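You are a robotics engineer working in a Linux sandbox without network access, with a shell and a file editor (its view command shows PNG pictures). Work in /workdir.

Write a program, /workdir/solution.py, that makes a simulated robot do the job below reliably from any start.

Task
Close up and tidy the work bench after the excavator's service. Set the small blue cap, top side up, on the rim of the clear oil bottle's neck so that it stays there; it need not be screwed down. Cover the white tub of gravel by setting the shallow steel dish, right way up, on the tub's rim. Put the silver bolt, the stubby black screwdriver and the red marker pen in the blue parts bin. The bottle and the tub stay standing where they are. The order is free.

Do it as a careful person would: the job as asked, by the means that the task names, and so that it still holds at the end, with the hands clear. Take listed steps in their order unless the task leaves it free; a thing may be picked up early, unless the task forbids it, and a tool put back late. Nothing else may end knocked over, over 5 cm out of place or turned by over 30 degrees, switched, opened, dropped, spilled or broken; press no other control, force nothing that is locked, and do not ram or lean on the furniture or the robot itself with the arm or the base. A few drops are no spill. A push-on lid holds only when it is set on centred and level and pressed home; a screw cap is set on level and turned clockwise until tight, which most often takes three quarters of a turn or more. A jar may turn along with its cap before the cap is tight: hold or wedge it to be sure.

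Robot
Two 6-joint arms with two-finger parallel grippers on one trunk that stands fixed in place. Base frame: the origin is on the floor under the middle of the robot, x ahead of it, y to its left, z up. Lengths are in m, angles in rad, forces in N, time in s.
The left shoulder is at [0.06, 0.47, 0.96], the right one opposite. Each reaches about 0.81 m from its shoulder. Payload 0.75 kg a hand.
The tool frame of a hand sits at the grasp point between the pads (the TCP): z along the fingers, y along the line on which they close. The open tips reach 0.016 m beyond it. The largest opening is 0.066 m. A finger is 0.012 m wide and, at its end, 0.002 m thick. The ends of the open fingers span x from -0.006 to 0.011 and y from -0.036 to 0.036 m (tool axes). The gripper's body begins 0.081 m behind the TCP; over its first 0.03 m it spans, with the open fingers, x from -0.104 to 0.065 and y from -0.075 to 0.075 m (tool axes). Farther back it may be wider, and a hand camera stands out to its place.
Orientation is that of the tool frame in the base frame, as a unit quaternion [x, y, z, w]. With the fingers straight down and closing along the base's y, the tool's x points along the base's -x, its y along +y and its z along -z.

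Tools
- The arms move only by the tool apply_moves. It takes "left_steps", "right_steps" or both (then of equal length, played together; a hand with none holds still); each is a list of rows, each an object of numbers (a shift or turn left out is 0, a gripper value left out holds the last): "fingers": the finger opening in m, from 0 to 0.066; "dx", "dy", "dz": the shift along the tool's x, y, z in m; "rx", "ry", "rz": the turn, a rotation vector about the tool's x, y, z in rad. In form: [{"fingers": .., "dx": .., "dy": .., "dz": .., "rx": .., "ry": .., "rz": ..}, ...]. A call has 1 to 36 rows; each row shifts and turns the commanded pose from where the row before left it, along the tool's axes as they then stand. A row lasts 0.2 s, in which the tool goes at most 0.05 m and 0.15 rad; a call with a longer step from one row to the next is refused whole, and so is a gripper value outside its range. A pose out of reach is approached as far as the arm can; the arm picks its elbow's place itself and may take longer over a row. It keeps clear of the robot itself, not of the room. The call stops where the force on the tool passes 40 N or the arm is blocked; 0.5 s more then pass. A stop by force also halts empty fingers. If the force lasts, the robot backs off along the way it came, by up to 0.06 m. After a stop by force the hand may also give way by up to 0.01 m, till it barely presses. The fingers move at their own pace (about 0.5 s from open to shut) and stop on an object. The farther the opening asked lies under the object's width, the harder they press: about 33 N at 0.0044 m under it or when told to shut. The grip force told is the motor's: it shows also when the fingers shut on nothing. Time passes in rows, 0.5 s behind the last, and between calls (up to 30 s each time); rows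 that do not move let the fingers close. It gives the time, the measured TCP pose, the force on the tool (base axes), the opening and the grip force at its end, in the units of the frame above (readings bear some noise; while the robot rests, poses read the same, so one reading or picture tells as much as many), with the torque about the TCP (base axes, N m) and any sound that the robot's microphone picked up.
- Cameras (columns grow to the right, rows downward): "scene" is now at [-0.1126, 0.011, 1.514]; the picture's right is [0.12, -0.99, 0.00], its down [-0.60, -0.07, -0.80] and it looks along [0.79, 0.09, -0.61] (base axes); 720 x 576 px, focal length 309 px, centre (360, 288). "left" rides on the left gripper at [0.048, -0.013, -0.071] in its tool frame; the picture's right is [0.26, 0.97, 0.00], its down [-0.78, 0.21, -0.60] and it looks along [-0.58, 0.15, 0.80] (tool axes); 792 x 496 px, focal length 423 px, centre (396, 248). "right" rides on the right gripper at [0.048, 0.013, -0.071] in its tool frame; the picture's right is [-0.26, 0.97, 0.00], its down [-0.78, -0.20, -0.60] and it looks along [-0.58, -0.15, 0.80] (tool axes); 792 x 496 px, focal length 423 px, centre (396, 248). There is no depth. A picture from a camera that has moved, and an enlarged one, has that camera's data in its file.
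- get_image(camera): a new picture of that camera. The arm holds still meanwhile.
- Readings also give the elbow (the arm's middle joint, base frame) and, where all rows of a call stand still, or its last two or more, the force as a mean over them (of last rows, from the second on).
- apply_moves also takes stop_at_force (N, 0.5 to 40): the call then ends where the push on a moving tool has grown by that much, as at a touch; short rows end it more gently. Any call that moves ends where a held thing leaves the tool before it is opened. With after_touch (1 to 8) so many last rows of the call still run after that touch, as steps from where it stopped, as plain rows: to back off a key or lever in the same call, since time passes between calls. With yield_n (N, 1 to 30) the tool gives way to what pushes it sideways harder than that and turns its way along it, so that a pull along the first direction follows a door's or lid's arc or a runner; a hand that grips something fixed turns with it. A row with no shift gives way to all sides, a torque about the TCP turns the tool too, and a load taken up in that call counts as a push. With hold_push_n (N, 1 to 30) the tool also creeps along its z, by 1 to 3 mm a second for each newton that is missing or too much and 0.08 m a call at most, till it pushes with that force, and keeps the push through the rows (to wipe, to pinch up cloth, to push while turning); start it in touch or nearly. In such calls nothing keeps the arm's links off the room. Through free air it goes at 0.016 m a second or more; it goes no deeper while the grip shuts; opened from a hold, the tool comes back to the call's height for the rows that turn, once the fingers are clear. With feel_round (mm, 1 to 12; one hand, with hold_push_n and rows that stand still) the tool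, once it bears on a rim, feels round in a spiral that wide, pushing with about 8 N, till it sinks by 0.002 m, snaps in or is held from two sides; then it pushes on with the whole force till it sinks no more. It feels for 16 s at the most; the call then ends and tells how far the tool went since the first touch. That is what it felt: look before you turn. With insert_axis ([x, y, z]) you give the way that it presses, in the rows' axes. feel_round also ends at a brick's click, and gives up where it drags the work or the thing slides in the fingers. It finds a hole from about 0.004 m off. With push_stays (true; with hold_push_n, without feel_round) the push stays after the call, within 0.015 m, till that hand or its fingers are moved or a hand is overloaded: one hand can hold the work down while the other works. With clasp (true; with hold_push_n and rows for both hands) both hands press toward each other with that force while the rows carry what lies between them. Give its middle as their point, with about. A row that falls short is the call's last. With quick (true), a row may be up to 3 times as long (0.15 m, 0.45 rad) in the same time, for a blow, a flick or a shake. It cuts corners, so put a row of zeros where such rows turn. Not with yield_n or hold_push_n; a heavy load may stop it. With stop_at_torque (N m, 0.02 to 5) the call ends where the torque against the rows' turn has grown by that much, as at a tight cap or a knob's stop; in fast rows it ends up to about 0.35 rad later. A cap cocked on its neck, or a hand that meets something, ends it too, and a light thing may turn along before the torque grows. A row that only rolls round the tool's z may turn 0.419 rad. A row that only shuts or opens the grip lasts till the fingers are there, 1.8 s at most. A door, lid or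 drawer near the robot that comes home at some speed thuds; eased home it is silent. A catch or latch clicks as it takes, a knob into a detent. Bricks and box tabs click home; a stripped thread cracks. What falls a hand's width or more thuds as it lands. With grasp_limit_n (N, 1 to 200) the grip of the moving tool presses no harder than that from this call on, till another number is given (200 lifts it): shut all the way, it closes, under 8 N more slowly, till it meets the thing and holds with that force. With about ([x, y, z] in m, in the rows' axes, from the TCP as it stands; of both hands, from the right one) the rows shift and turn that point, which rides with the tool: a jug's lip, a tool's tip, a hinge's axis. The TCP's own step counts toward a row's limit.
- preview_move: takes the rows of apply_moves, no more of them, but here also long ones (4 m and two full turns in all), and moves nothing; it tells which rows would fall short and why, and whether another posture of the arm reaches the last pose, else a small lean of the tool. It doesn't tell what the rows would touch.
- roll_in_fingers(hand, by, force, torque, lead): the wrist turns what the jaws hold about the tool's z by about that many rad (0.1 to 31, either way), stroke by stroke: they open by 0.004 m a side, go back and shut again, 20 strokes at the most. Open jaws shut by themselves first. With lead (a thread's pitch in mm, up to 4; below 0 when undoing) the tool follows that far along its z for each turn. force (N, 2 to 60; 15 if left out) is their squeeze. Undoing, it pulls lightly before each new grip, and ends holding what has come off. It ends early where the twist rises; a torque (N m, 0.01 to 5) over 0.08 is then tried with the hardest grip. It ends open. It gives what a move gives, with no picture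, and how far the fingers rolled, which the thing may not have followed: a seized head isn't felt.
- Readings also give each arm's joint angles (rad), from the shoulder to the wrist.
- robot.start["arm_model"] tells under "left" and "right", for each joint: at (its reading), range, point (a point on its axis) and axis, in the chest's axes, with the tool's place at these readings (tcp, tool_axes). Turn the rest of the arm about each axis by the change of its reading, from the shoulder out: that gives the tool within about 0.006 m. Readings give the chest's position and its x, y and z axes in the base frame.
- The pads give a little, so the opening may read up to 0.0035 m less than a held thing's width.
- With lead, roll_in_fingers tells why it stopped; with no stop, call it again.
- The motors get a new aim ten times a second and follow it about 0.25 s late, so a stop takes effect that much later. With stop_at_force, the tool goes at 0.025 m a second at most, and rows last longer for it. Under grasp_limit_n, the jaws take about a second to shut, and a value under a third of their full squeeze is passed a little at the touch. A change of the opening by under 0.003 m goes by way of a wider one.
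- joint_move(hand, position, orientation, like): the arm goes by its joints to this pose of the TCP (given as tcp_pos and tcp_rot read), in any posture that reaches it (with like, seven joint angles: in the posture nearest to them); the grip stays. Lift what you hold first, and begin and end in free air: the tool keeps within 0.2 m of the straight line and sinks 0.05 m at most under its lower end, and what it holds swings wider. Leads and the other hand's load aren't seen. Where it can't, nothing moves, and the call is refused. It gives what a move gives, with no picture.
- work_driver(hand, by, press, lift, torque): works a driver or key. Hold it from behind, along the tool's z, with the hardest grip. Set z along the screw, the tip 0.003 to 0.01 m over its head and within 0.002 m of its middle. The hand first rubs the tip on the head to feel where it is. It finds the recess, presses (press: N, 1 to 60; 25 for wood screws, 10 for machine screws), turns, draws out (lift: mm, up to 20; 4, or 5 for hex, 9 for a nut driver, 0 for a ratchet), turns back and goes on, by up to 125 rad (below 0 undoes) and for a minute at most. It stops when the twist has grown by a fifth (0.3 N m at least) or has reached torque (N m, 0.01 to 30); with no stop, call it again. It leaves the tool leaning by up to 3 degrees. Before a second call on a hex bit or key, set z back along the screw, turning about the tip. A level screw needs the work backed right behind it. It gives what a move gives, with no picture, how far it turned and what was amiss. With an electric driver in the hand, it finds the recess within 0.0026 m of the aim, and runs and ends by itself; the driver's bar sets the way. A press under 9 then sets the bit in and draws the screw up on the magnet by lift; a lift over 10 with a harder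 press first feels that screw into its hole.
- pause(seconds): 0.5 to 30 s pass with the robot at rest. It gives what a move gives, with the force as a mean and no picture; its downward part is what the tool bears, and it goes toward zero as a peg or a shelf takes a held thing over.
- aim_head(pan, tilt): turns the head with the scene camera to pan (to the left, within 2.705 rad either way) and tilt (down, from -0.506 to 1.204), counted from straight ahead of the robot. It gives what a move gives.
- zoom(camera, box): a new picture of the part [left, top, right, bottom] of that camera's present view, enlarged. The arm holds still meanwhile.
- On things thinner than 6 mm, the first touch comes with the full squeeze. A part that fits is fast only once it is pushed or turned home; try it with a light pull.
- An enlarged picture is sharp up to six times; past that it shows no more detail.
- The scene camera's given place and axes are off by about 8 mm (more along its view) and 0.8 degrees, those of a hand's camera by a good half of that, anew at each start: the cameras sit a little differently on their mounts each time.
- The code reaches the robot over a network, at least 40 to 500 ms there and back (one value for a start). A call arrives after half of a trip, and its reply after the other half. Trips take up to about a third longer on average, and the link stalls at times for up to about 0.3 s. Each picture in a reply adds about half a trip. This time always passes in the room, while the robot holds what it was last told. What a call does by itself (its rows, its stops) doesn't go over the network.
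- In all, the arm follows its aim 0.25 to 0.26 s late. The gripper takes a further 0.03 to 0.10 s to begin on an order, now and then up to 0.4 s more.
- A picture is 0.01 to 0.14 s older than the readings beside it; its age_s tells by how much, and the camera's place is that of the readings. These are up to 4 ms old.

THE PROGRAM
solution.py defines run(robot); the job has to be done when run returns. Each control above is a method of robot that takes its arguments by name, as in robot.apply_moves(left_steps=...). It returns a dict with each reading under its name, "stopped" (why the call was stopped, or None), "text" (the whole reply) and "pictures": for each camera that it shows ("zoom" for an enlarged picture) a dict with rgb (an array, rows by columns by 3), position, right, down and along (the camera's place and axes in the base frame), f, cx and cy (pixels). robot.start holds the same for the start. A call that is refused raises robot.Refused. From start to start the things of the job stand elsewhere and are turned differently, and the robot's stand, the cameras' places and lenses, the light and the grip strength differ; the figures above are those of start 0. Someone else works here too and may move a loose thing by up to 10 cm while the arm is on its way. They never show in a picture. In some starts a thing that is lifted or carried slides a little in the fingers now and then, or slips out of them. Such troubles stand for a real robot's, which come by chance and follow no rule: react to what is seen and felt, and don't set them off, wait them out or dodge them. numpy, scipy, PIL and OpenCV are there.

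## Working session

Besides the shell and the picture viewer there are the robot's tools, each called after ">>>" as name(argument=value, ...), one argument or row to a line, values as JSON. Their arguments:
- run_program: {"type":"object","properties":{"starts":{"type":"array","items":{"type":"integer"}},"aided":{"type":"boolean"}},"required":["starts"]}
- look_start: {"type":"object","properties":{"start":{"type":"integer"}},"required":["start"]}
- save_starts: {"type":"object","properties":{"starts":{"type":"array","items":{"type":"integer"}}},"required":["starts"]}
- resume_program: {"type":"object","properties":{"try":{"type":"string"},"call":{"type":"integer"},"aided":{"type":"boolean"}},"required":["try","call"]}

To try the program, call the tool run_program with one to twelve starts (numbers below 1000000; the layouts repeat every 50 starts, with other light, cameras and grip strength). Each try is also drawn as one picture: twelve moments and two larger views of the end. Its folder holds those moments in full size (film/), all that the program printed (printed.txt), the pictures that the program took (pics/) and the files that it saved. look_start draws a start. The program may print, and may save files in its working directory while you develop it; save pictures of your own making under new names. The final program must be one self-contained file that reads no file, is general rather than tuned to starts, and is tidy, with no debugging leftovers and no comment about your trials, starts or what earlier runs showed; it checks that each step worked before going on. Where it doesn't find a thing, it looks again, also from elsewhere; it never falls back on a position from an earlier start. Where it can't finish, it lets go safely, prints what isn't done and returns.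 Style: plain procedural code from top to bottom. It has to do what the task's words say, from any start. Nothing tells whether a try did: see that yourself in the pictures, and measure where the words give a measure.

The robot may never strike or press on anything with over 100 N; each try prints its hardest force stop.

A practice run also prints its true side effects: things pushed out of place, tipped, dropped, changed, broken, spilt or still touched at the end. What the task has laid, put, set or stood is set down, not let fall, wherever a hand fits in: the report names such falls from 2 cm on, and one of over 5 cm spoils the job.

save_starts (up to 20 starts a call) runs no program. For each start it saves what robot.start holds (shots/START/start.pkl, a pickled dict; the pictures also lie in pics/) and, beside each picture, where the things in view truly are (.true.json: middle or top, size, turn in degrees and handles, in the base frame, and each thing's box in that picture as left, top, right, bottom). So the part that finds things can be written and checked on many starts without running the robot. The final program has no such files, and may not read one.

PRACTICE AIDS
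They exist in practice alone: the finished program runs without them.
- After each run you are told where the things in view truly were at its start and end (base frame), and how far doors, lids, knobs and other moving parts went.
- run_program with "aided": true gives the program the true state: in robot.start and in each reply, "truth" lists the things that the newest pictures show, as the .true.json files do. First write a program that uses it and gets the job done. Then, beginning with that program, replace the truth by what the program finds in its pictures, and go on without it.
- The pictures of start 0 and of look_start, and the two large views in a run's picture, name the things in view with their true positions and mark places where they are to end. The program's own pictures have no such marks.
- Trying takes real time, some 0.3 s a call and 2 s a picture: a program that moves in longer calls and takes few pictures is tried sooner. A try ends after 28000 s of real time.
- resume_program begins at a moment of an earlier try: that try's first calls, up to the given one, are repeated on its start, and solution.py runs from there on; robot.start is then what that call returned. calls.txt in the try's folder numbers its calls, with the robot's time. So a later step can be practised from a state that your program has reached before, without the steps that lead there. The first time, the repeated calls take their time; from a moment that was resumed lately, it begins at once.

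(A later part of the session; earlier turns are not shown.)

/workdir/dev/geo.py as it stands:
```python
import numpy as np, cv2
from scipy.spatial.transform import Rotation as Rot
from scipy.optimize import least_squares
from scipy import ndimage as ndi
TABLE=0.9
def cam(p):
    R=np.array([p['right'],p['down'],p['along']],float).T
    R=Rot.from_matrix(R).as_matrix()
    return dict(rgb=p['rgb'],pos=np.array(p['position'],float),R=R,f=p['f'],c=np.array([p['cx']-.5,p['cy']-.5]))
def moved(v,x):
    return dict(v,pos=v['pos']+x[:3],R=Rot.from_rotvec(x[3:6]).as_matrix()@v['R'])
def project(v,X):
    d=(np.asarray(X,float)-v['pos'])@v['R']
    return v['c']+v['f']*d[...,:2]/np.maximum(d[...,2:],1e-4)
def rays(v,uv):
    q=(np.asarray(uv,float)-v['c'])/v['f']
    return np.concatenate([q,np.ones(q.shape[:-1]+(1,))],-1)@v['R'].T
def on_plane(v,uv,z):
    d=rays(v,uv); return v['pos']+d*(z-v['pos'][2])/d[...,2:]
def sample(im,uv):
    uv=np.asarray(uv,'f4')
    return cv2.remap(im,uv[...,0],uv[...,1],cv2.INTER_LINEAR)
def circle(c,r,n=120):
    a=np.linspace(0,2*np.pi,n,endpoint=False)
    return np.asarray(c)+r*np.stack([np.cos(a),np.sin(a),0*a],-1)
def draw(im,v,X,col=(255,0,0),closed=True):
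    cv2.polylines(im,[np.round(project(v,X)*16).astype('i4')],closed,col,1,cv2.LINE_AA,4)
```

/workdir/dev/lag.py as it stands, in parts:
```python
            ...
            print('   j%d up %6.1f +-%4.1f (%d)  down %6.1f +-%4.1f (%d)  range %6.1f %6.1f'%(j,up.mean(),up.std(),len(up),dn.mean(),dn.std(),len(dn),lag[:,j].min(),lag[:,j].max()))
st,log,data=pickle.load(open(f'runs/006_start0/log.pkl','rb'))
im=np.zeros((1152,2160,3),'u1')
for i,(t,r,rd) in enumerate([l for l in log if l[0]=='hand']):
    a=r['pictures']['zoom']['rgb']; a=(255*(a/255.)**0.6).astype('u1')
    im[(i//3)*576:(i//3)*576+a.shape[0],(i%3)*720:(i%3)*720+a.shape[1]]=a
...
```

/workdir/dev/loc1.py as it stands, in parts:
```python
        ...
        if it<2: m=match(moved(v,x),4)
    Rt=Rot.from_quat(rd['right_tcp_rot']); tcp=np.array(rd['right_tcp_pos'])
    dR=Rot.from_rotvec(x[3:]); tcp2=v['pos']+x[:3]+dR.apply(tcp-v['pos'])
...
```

View /tmp/m.png

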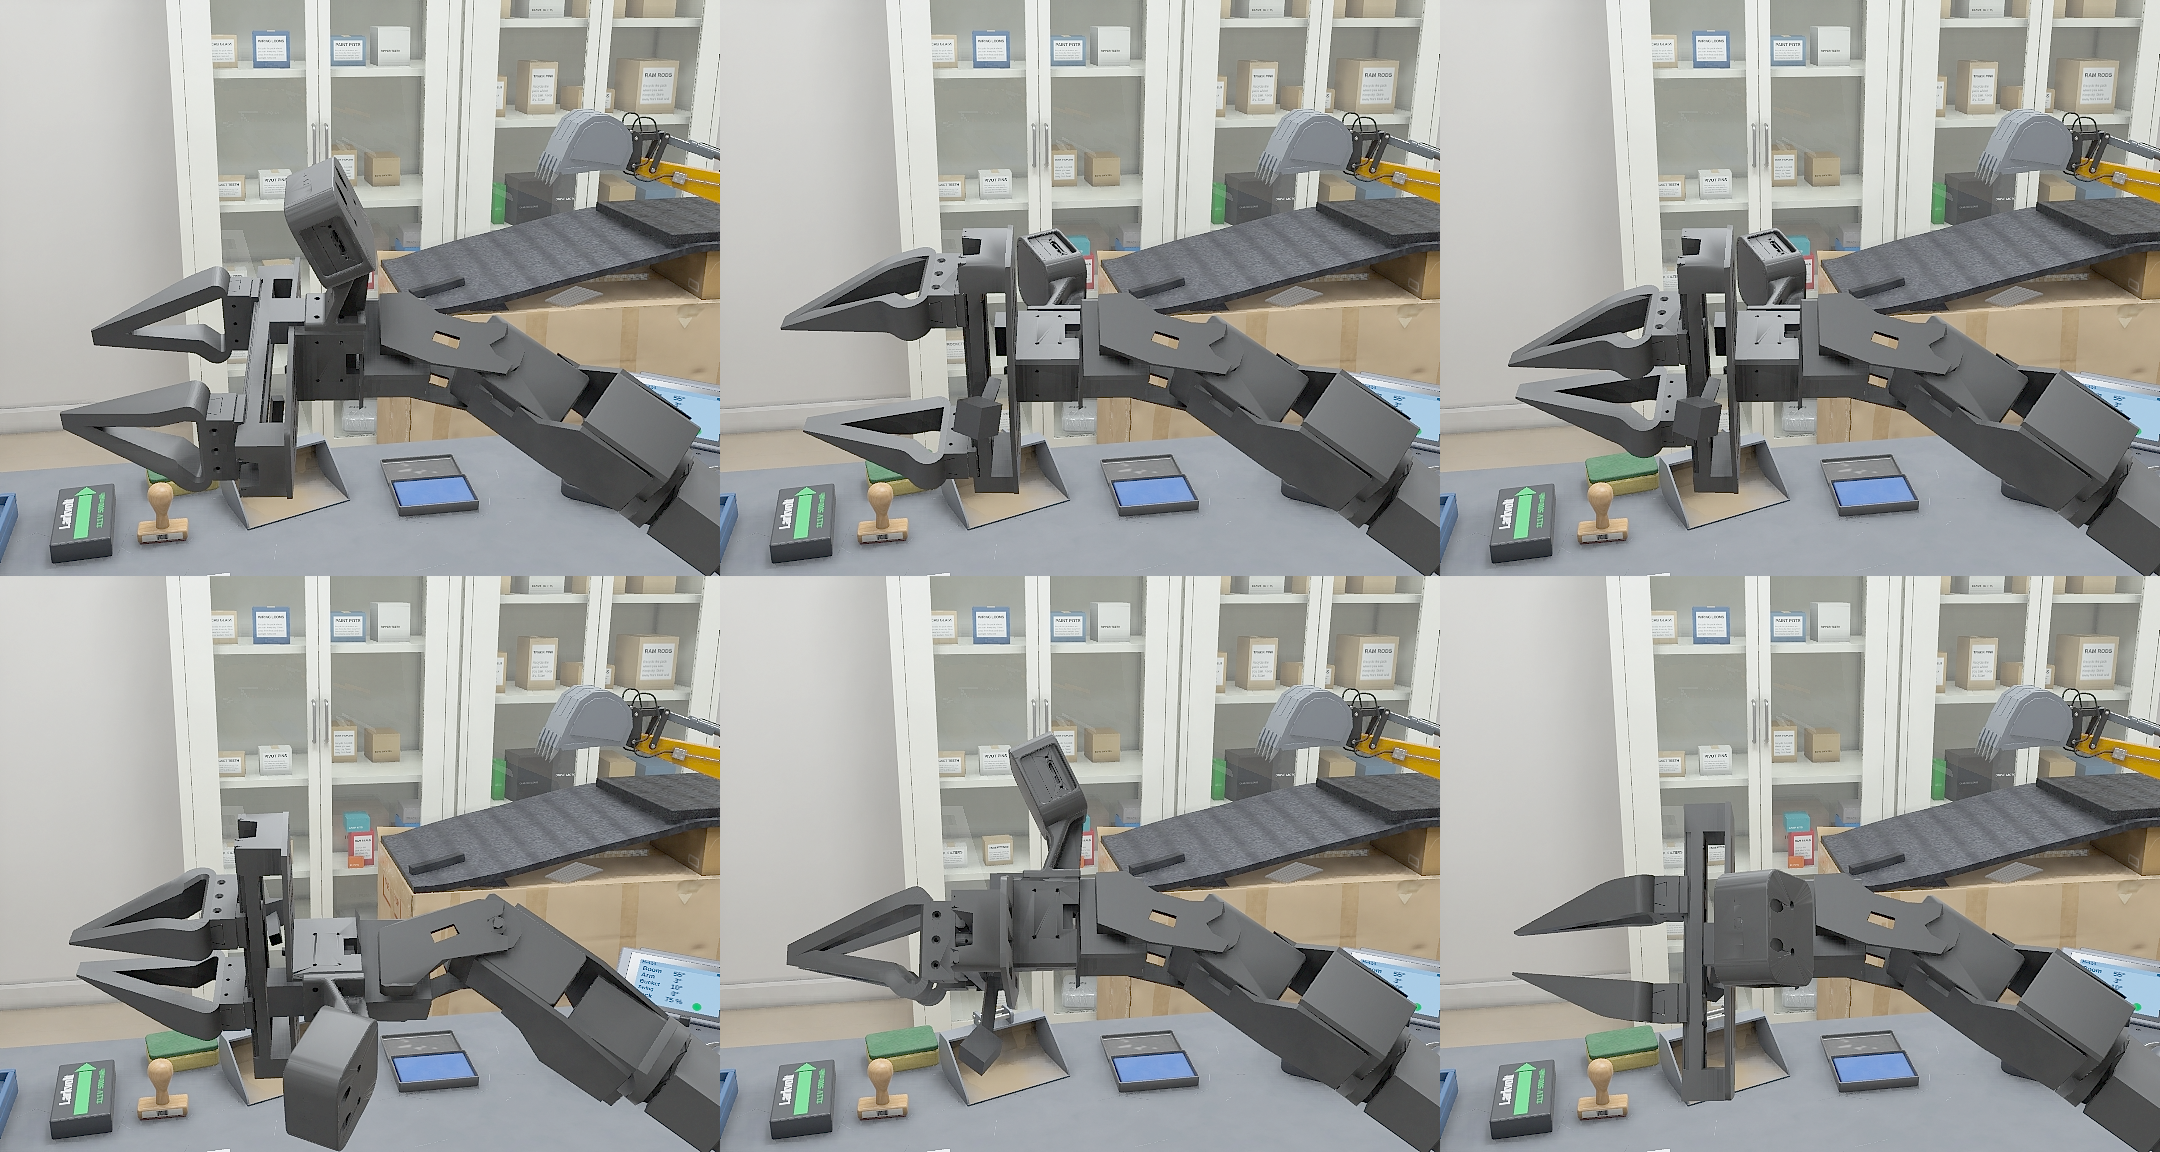

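```bash
cd /workdir; cat > dev/handgrid.py <<'EOF'
import pickle,sys
sys.path.insert(0,'dev')
from geo import *
st,log,data=pickle.load(open(f'runs/006_start0/log.pkl','rb'))
H=[l for l in log if l[0]=='hand']
out=[]
for i,ax in ((4,0),(5,1)):
    t,r,rd=H[i]; v=cam(r['pictures']['zoom'])
    p=np.array(rd['right_tcp_pos']); R=Rot.from_quat(rd['right_tcp_rot']).as_matrix()
    print((v['pos']-p)@R)
    res=0.0004
    A,Z=np.meshgrid(np.arange(-0.13,0.13,res),np.arange(0.04,-0.36,-res),indexing='ij')
    P=np.zeros(A.shape+(3,)); P[...,ax]=A; P[...,2]=Z
    o=sample(v['rgb'],project(v,p+P@R.T)); o=(255*(o/255.)**0.6).astype('u1')
    for a in np.arange(-0.12,0.121,0.02):
        k=int(round((a+0.13)/res)); o[k,::2]=(255,0,0); cv2.putText(o,'%d'%round(a*1000),(0,k),0,0.45,(255,0,0))
    for z in np.arange(0.02,-0.35,-0.02):
        k=int(round((0.04-z)/res)); o[::2,k]=(255,0,0); cv2.putText(o,'%d'%round(z*1000),(k,12),0,0.45,(255,0,0))
    out.append(o)
cv2.imwrite('/tmp/m.png',np.hstack(out)[...,::-1])
EOF
python3 dev/handgrid.py
```

```text
[ 0.0425674   0.46324161 -0.12501346]
[-0.4653955   0.03202789 -0.12671166]
```

View /tmp/m.png

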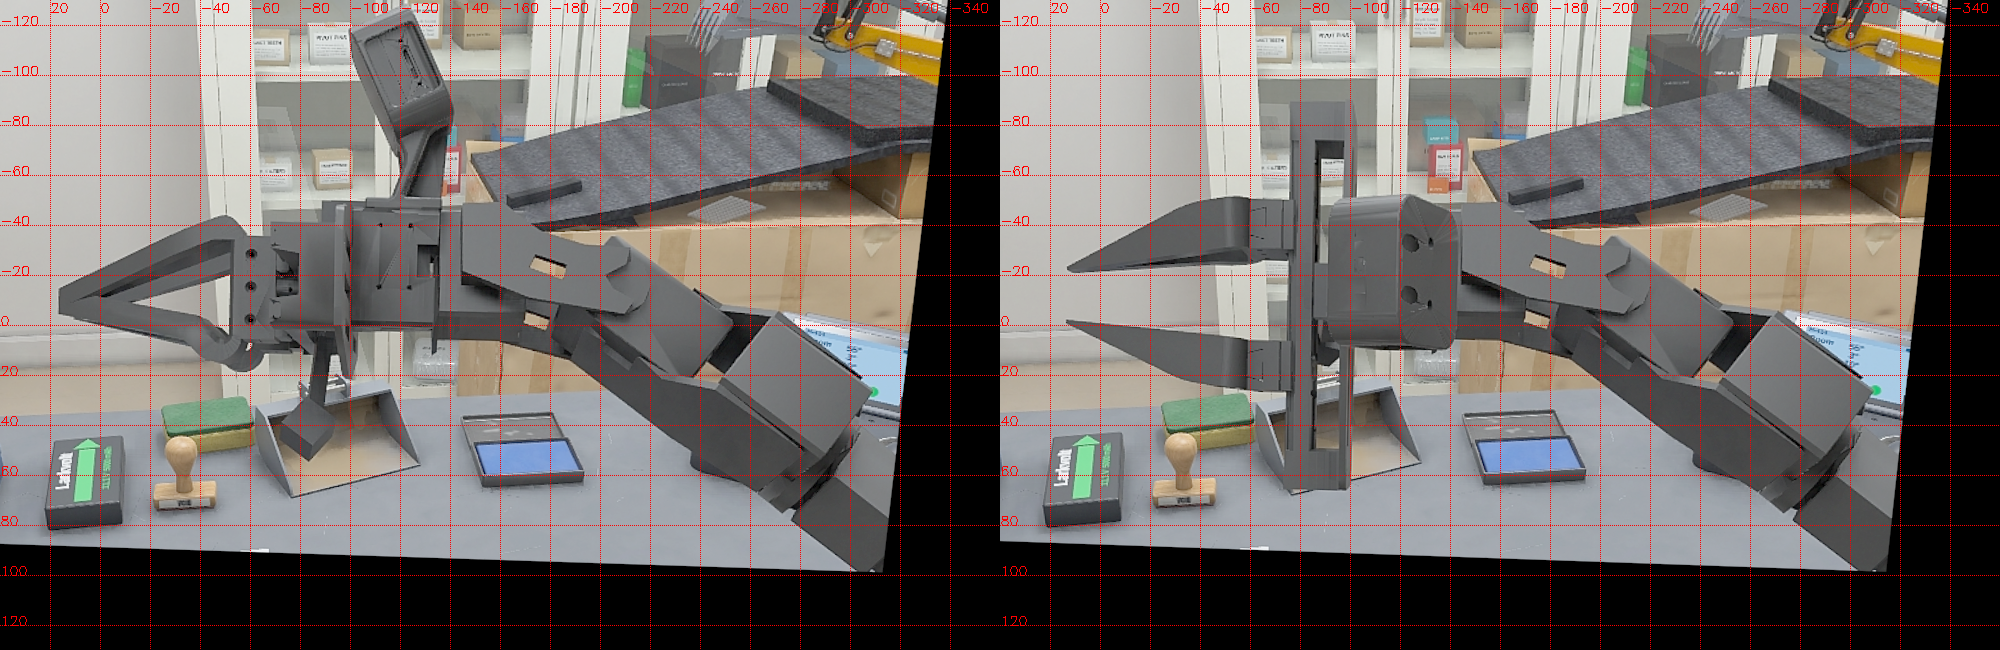

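```bash
cd /workdir; cat > dev/collect.py <<'EOF'
import numpy as np, pickle
from scipy.spatial.transform import Rotation as Rot
SHOULDER={'left':np.array([0.06,0.47,0.96]),'right':np.array([0.06,-0.47,0.96])}
UPPER,FORE,HAND=0.30585,0.300,0.1997
def Ry(a): c,s=np.cos(a),np.sin(a); return np.array([[c,0,s],[0,1,0],[-s,0,c]])
def Rz(a): c,s=np.cos(a),np.sin(a); return np.array([[c,-s,0],[s,c,0],[0,0,1]])
def Rx(a): c,s=np.cos(a),np.sin(a); return np.array([[1,0,0],[0,c,-s],[0,s,c]])
def fk(h,q):
    A=Rz(q[0])@Ry(q[1]); B=A@Ry(q[2]); R=B@Rz(q[3])@Ry(q[4])@Rz(q[5])
    return SHOULDER[h]+UPPER*A[:,2]+FORE*B[:,2]+HAND*R[:,2],R
def ik(h,p,R):
    w=p-HAND*R[:,2]-SHOULDER[h]; d=np.linalg.norm(w)
    if d>0.598: return None
    el=np.arccos((d*d-UPPER**2-FORE**2)/(2*UPPER*FORE))
    sh=np.arctan2(np.hypot(w[0],w[1]),w[2])-np.arctan2(FORE*np.sin(el),UPPER+FORE*np.cos(el))
    wa=np.arctan2(w[1],w[0]); M=(Rz(wa)@Ry(sh+el)).T@R
    q=np.array([wa,sh,el,np.arctan2(M[1,2],M[0,2]),np.arccos(M[2,2]),np.arctan2(M[2,1],-M[2,0])])
    if not 0.3<q[4]<2.15 or abs(q[5])>3.0 or q[1]>1.38: return None
    return q
def row(p0,R0,p1,R1):
    d=R0.T@(p1-p0); r=Rot.from_matrix(R0.T@R1).as_rotvec()
    return dict(zip(('dx','dy','dz','rx','ry','rz'),map(float,[*d,*r])))
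PTS=np.array([[x,y,z] for x,y,z in [(0,.035,.016),(0,-.035,.016),(0,0,.016),(.03,.06,-.05),(.03,-.06,-.05),(-.03,.06,-.05),(-.03,-.06,-.05),(.03,.075,-.075),(.03,-.075,-.075),(-.03,.075,-.075),(-.03,-.075,-.075),(.065,0,-.075),(-.104,0,-.1),(-.06,0,-.1),(0,0,-.07),(0,0,-.2)]])
def run(robot):
    log=[]; rng=np.random.default_rng(int(robot.start['pictures']['scene']['f']*10))
    T={t['name']:t for t in robot.start['truth']}
    home={h:ik(h,np.array([0.3,SHOULDER[h][1],1.16]),Ry(np.pi)) for h in SHOULDER}
    Q={}
    for h in SHOULDER:
        robot.joint_move(hand=h,position=[0.3,SHOULDER[h][1],1.16],orientation=[0,1,0,0]); Q[h]=home[h]
    def go(h,q):
        n=int(max(np.abs(q-Q[h]).max()/0.06,np.abs(q-Q[h])[1:].sum()/0.13,1))+1
        rows=[row(*fk(h,Q[h]+(q-Q[h])*k/n),*fk(h,Q[h]+(q-Q[h])*(k+1)/n)) for k in range(n)]
        for i in range(0,n,36):
            rd=robot.apply_moves(**{h+'_steps':rows[i:i+36]})
            if rd['stopped']: print('STOP',rd['stopped'],rd[h+'_ft_force'],q)
        Q[h]=q
        return rd
    def pic(tag,r,rd=None):
        for t in r.get('truth',[]): T[t['name']]=t
        log.append((tag,list(r['pictures'].values())[0],rd,dict(T)))
    robot.aim_head(pan=0.0, tilt=0.8); robot.pause(seconds=0.5)
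    r=robot.get_image(camera='scene'); pic('scene',r)
    p=r['pictures']['scene']
    def proj(X):
        d=np.array(X)-p['position']; z=d@p['along']
        return np.array([p['cx']+p['f']*(d@p['right'])/z,p['cy']+p['f']*(d@p['down'])/z])
    k=p['f']/310
    for y in (0.45,0.0,-0.45):
        c=proj([0.47,y,0.92])
        pic('tile',robot.zoom(camera='scene',box=[c[0]-110*k,c[1]-88*k,c[0]+110*k,c[1]+88*k]))
    def clear(h,q):
        p,R=fk(h,q); P=p+PTS@R.T; d=P[:,2].min()-0.9
        for n,r,top in (('bottle of hydraulic oil',.04,1.09),('parts bin',.14,1.03),('tub of model gravel',.06,.99),('steel parts dish',.08,.945),('stubby screwdriver',.05,.935)):
            if n in T: d=min(d,np.maximum(np.linalg.norm(P[:,:2]-T[n]['centre'][:2],axis=1)-r,P[:,2]-top).min()-0.01)
        return min(d,0.62-P[:,1].max(),0.74-P[:,0].max()+0.035)
    for h,names in (('left',[None,None,'marker pen','marker pen','parts bin','parts bin','stubby screwdriver','bolt','steel parts dish']),('right',[None,None,'lid','lid','bottle of hydraulic oil','bottle of hydraulic oil','tub of model gravel','bolt','steel parts dish'])):
        s=1 if h=='left' else -1
        for i,n in enumerate(names):
            if i==0: q=home[h]
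            elif i==1: q=ik(h,np.array([0.33,0.17*s,1.16]),Rz(-0.85*s)@Ry(np.pi-0.15))
            elif n not in T: continue
            else:
                c=np.array(T[n]['centre']); c[2]=T[n]['foot_top_z'][1]; hd=np.arctan2(*(c-SHOULDER[h])[1::-1]); q=None
                for tr in range(1500):
                    R=Rz(hd+rng.normal()*0.4)@Ry(np.pi-rng.uniform(0,0.8 if tr>200 else 0.4))@Rz(rng.uniform(-1.6,1.6))
                    q=ik(h,c-R[:,2]*rng.uniform(0.04,0.1+tr*1e-4),R)
                    if q is not None and clear(h,q)>0.035: break
                    q=None
                if q is None: print('no pose',h,n); continue
            for lift in np.arange(0,0.8,0.05):
                a=Q[h]-[0,lift,0,0,0,0]; b=q-[0,lift,0,0,0,0]
                if min(clear(h,a+(b-a)*u) for u in np.linspace(0,1,30))>0.03: break
            if lift>0: go(h,a); go(h,b)
            go(h,q)
            rd=robot.pause(seconds=0.5); rd['cmd']=q
            pic(h+':'+str(n),robot.get_image(camera=h),rd)
        go(h,Q[h]-[0,0.45,0,0,0,0]); go(h,home[h]-[0,0.1,0,0,0,0]); go(h,home[h])
        for g in (0.034,0.01,0.066):
            rd=robot.apply_moves(**{h+'_steps':[{'fingers':g}]}); rd=robot.pause(seconds=0.5)
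            if g<0.06: pic(h+':gap',robot.get_image(camera=h),rd)
    pickle.dump(log,open('log.pkl','wb'))
EOF
cp dev/collect.py solution.py
```

```text
(no output)
```

>>> run_program(
  starts=[2,5,13],
  aided=true,
)

```text
start 2: the program ran to its end; ended at 155 s after 99 calls; force stops 0; side effects: none; picture: runs/007_start2/film.png
truly, at the start (base frame, m): lid middle [0.54, -0.5, 0.908], turned -90.0 degrees; bottle of hydraulic oil middle [0.405, -0.352, 0.994], turned -82.0 degrees; steel parts dish middle [0.62, -0.04, 0.921], turned -90.0 degrees; tub of model gravel middle [0.515, -0.214, 0.943], turned 100.0 degrees; marker pen middle [0.381, 0.328, 0.909], turned -110.0 degrees; parts bin middle [0.67, 0.18, 0.962], turned -5.0 degrees; stubby screwdriver middle [0.423, 0.043, 0.916], turned 178.0 degrees; bolt middle [0.401, -0.139, 0.909], turned 128.0 degrees; kitchen scale tare button middle [0.634, 0.355, 0.919], slid to -0.0 (shut 0.0, open 0.002); right bench drawer middle [0.518, -0.37, 0.789], slid to 0.0 (shut 0.0, open 0.34)
truly, at the end (base frame, m): lid middle [0.54, -0.5, 0.908], turned -90.0 degrees; bottle of hydraulic oil middle [0.405, -0.352, 0.994], turned -82.0 degrees; steel parts dish middle [0.62, -0.04, 0.921], turned -90.0 degrees; tub of model gravel middle [0.515, -0.214, 0.943], turned 100.0 degrees; marker pen middle [0.381, 0.328, 0.909], turned -110.0 degrees; parts bin middle [0.67, 0.18, 0.962], turned -5.0 degrees; stubby screwdriver middle [0.423, 0.043, 0.916], turned 178.0 degrees; bolt middle [0.401, -0.139, 0.909], turned 128.0 degrees; right bench drawer middle [0.518, -0.37, 0.789], slid to 0.0 (shut 0.0, open 0.34)
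truly, parts that move: kitchen scale tare button slides from 0 (shut) to 2 (open) mm: -0 at the start, -0 to -0 on the way, -0 at the end; right bench drawer slides from 0 (shut) to 340 (open) mm: 0 at the start, 0 to 0 on the way, 0 at the end; left bench drawer slides from 0 (shut) to 340 (open) mm: 0 at the start, 0 to 0 on the way, 0 at the end; oil flow dial turns from -120 (shut) to 120 (open) degrees: 0 at the start, 0 to 0 on the way, 0 at the end; right stick turns from 0 (shut) to 25 (open) degrees: 0 at the start, 0 to 0 on the way, 0 at the end; right stick sideways turns from 0 (shut) to 25 (open) degrees: -0 at the start, -0 to -0 on the way, -0 at the end; right track lever turns from 0 (shut) to 25 (open) degrees: 0 at the start, 0 to 0 on the way, 0 at the end; left stick sideways turns from 0 (shut) to 25 (open) degrees: -0 at the start, -0 to -0 on the way, -0 at the end

start 5: the program ran to its end; ended at 192 s after 109 calls; force stops 0; side effects: none; picture: runs/007_start5/film.png
truly, at the start (base frame, m): lid middle [0.54, -0.45, 0.908], turned -90.0 degrees; bottle of hydraulic oil middle [0.42, -0.379, 0.994], turned 154.0 degrees; steel parts dish middle [0.62, 0.01, 0.921], turned -90.0 degrees; tub of model gravel middle [0.58, -0.171, 0.943], turned -50.0 degrees; marker pen middle [0.416, 0.358, 0.909], turned -174.0 degrees; parts bin middle [0.576, 0.228, 0.962], turned -87.0 degrees; stubby screwdriver middle [0.474, 0.091, 0.916], turned -165.0 degrees; bolt middle [0.467, -0.014, 0.909], turned -100.0 degrees; kitchen scale tare button middle [0.634, 0.405, 0.919], slid to -0.0 (shut 0.0, open 0.002)
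truly, at the end (base frame, m): lid middle [0.54, -0.45, 0.908], turned -90.0 degrees; bottle of hydraulic oil middle [0.42, -0.379, 0.994], turned 154.0 degrees; steel parts dish middle [0.62, 0.01, 0.921], turned -90.0 degrees; tub of model gravel middle [0.58, -0.171, 0.943], turned -50.0 degrees; marker pen middle [0.416, 0.358, 0.909], turned -174.0 degrees; parts bin middle [0.576, 0.228, 0.962], turned -87.0 degrees; stubby screwdriver middle [0.474, 0.091, 0.916], turned -165.0 degrees; bolt middle [0.467, -0.014, 0.909], turned -100.0 degrees
truly, parts that move: kitchen scale tare button slides from 0 (shut) to 2 (open) mm: -0 at the start, -0 to -0 on the way, -0 at the end; left bench drawer slides from 0 (shut) to 340 (open) mm: 0 at the start, 0 to 0 on the way, 0 at the end; charger start key slides from 0 (shut) to 2 (open) mm: -0 at the start, -0 to -0 on the way, -0 at the end; right bench drawer slides from 0 (shut) to 340 (open) mm: 0 at the start, 0 to 0 on the way, 0 at the end; oil flow dial turns from -120 (shut) to 120 (open) degrees: 0 at the start, 0 to 0 on the way, 0 at the end; transmitter power switch slides from -12 (shut) to 0 (open) mm: -0 at the start, -0 to -0 on the way, -0 at the end; right stick sideways turns from 0 (shut) to 25 (open) degrees: -0 at the start, -0 to -0 on the way, -0 at the end; right stick turns from 0 (shut) to 25 (open) degrees: 0 at the start, 0 to 0 on the way, 0 at the end

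start 13: the program ran to its end; ended at 179 s after 103 calls; force stops 0; side effects: none; picture: runs/007_start13/film.png
truly, at the start (base frame, m): lid middle [0.49, -0.4, 0.908], turned -90.0 degrees; bottle of hydraulic oil middle [0.517, -0.156, 0.994], turned -40.0 degrees; steel parts dish middle [0.59, 0.053, 0.921], turned -89.0 degrees; tub of model gravel middle [0.358, -0.128, 0.943], turned 129.0 degrees; marker pen middle [0.521, 0.376, 0.909], turned 21.0 degrees; parts bin middle [0.525, 0.235, 0.962], turned -87.0 degrees; stubby screwdriver middle [0.432, 0.066, 0.916], turned -2.0 degrees; bolt middle [0.341, 0.103, 0.909], turned 98.0 degrees; kitchen scale tare button middle [0.584, 0.455, 0.919], slid to -0.0 (shut 0.0, open 0.002); left bench drawer middle [0.468, 0.315, 0.789], slid to 0.0 (shut 0.0, open 0.34); kitchen scale middle [0.67, 0.51, 0.909], turned -90.0 degrees
truly, at the end (base frame, m): lid middle [0.49, -0.4, 0.908], turned -90.0 degrees; bottle of hydraulic oil middle [0.517, -0.156, 0.994], turned -40.0 degrees; steel parts dish middle [0.59, 0.053, 0.921], turned -89.0 degrees; tub of model gravel middle [0.358, -0.128, 0.943], turned 129.0 degrees; marker pen middle [0.521, 0.376, 0.909], turned 21.0 degrees; parts bin middle [0.525, 0.235, 0.962], turned -87.0 degrees; stubby screwdriver middle [0.473, 0.11, 0.916], turned -14.0 degrees; bolt middle [0.341, 0.103, 0.909], turned 98.0 degrees; kitchen scale tare button middle [0.584, 0.455, 0.919], slid to -0.0 (shut 0.0, open 0.002); left bench drawer middle [0.468, 0.315, 0.789], slid to 0.0 (shut 0.0, open 0.34); kitchen scale middle [0.67, 0.51, 0.909], turned -90.0 degrees
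truly, parts that move: kitchen scale tare button slides from 0 (shut) to 2 (open) mm: -0 at the start, -0 to -0 on the way, -0 at the end; left bench drawer slides from 0 (shut) to 340 (open) mm: 0 at the start, 0 to 0 on the way, 0 at the end; charger start key slides from 0 (shut) to 2 (open) mm: -0 at the start, -0 to -0 on the way, -0 at the end; right bench drawer slides from 0 (shut) to 340 (open) mm: 0 at the start, 0 to 0 on the way, 0 at the end; oil flow dial turns from -120 (shut) to 120 (open) degrees: 0 at the start, 0 to 0 on the way, 0 at the end; transmitter power switch slides from -12 (shut) to 0 (open) mm: -0 at the start, -0 to -0 on the way, -0 at the end; right stick turns from 0 (shut) to 25 (open) degrees: 0 at the start, 0 to 0 on the way, 0 at the end; right stick sideways turns from 0 (shut) to 25 (open) degrees: -0 at the start, -0 to -0 on the way, -0 at the end
```

```bash
cd /workdir; cat > dev/sheet.py <<'EOF'
import cv2,numpy as np
def sheet(ims,path='/tmp/m.png',cols=5,w=396,labels=None):
    h=max(int(round(i.shape[0]*w/i.shape[1])) for i in ims)
    out=np.zeros((h*((len(ims)+cols-1)//cols),w*cols,3),'u1')
    for k,i in enumerate(ims):
        if i.ndim==2: i=np.repeat(i[...,None],3,-1)
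        a=cv2.resize(i,(w,int(round(i.shape[0]*w/i.shape[1]))),interpolation=cv2.INTER_AREA).copy()
        if labels: cv2.putText(a,str(labels[k]),(3,14),0,0.5,(255,255,0),1,cv2.LINE_AA)
        out[(k//cols)*h:(k//cols)*h+a.shape[0],(k%cols)*w:(k%cols+1)*w]=a
    cv2.imwrite(path,out[...,::-1])
EOF
python3 -c "
import pickle,sys
sys.path.insert(0,'dev')
from sheet import *
log=pickle.load(open('runs/007_start5/log.pkl','rb'))[1:]
sheet([l[1]['rgb'] for l in log],labels=[str(i+1)+l[0] for i,l in enumerate(log)])
log=pickle.load(open('runs/007_start13/log.pkl','rb'))
for l in log: print(l[0],l[3]['stubby screwdriver']['centre'],l[2] and l[2][l[0].split(':')[0]+'_tcp_pos'])
"
```

```text
scene [0.432, 0.066, 0.916] None
tile [0.432, 0.066, 0.916] None
tile [0.432, 0.066, 0.916] None
tile [0.432, 0.066, 0.916] None
left:None [0.432, 0.066, 0.916] [0.3, 0.4705, 1.1577]
left:None [0.432, 0.066, 0.916] [0.3305, 0.1719, 1.1549]
left:marker pen [0.432, 0.066, 0.916] [0.4701, 0.4244, 1.0373]
left:marker pen [0.432, 0.066, 0.916] [0.478, 0.4558, 1.0066]
left:parts bin [0.432, 0.066, 0.916] [0.4893, 0.2374, 1.1166]
left:parts bin [0.432, 0.066, 0.916] [0.5072, 0.2527, 1.1126]
left:stubby screwdriver [0.432, 0.066, 0.916] [0.4175, 0.0595, 1.0152]
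left:bolt [0.473, 0.11, 0.916] [0.3304, 0.1118, 0.9747]
left:steel parts dish [0.473, 0.11, 0.916] [0.5335, 0.1163, 1.1014]
left:gap [0.473, 0.11, 0.916] [0.298, 0.4698, 1.1601]
left:gap [0.473, 0.11, 0.916] [0.2979, 0.4697, 1.1596]
right:None [0.473, 0.11, 0.916] [0.3011, -0.4697, 1.1571]
right:None [0.473, 0.11, 0.916] [0.3297, -0.1698, 1.1557]
right:lid [0.473, 0.11, 0.916] [0.4842, -0.3985, 0.9704]
right:lid [0.473, 0.11, 0.916] [0.4856, -0.4011, 0.9633]
right:bottle of hydraulic oil [0.473, 0.11, 0.916] [0.4855, -0.1833, 1.1808]
right:bottle of hydraulic oil [0.473, 0.11, 0.916] [0.4942, -0.1706, 1.1518]
right:tub of model gravel [0.473, 0.11, 0.916] [0.3462, -0.1393, 1.0578]
right:bolt [0.473, 0.11, 0.916] [0.3296, 0.0742, 0.9877]
right:steel parts dish [0.473, 0.11, 0.916] [0.4795, 0.0182, 1.0361]
right:gap [0.473, 0.11, 0.916] [0.2989, -0.4692, 1.1612]
right:gap [0.473, 0.11, 0.916] [0.2994, -0.4691, 1.1605]
```

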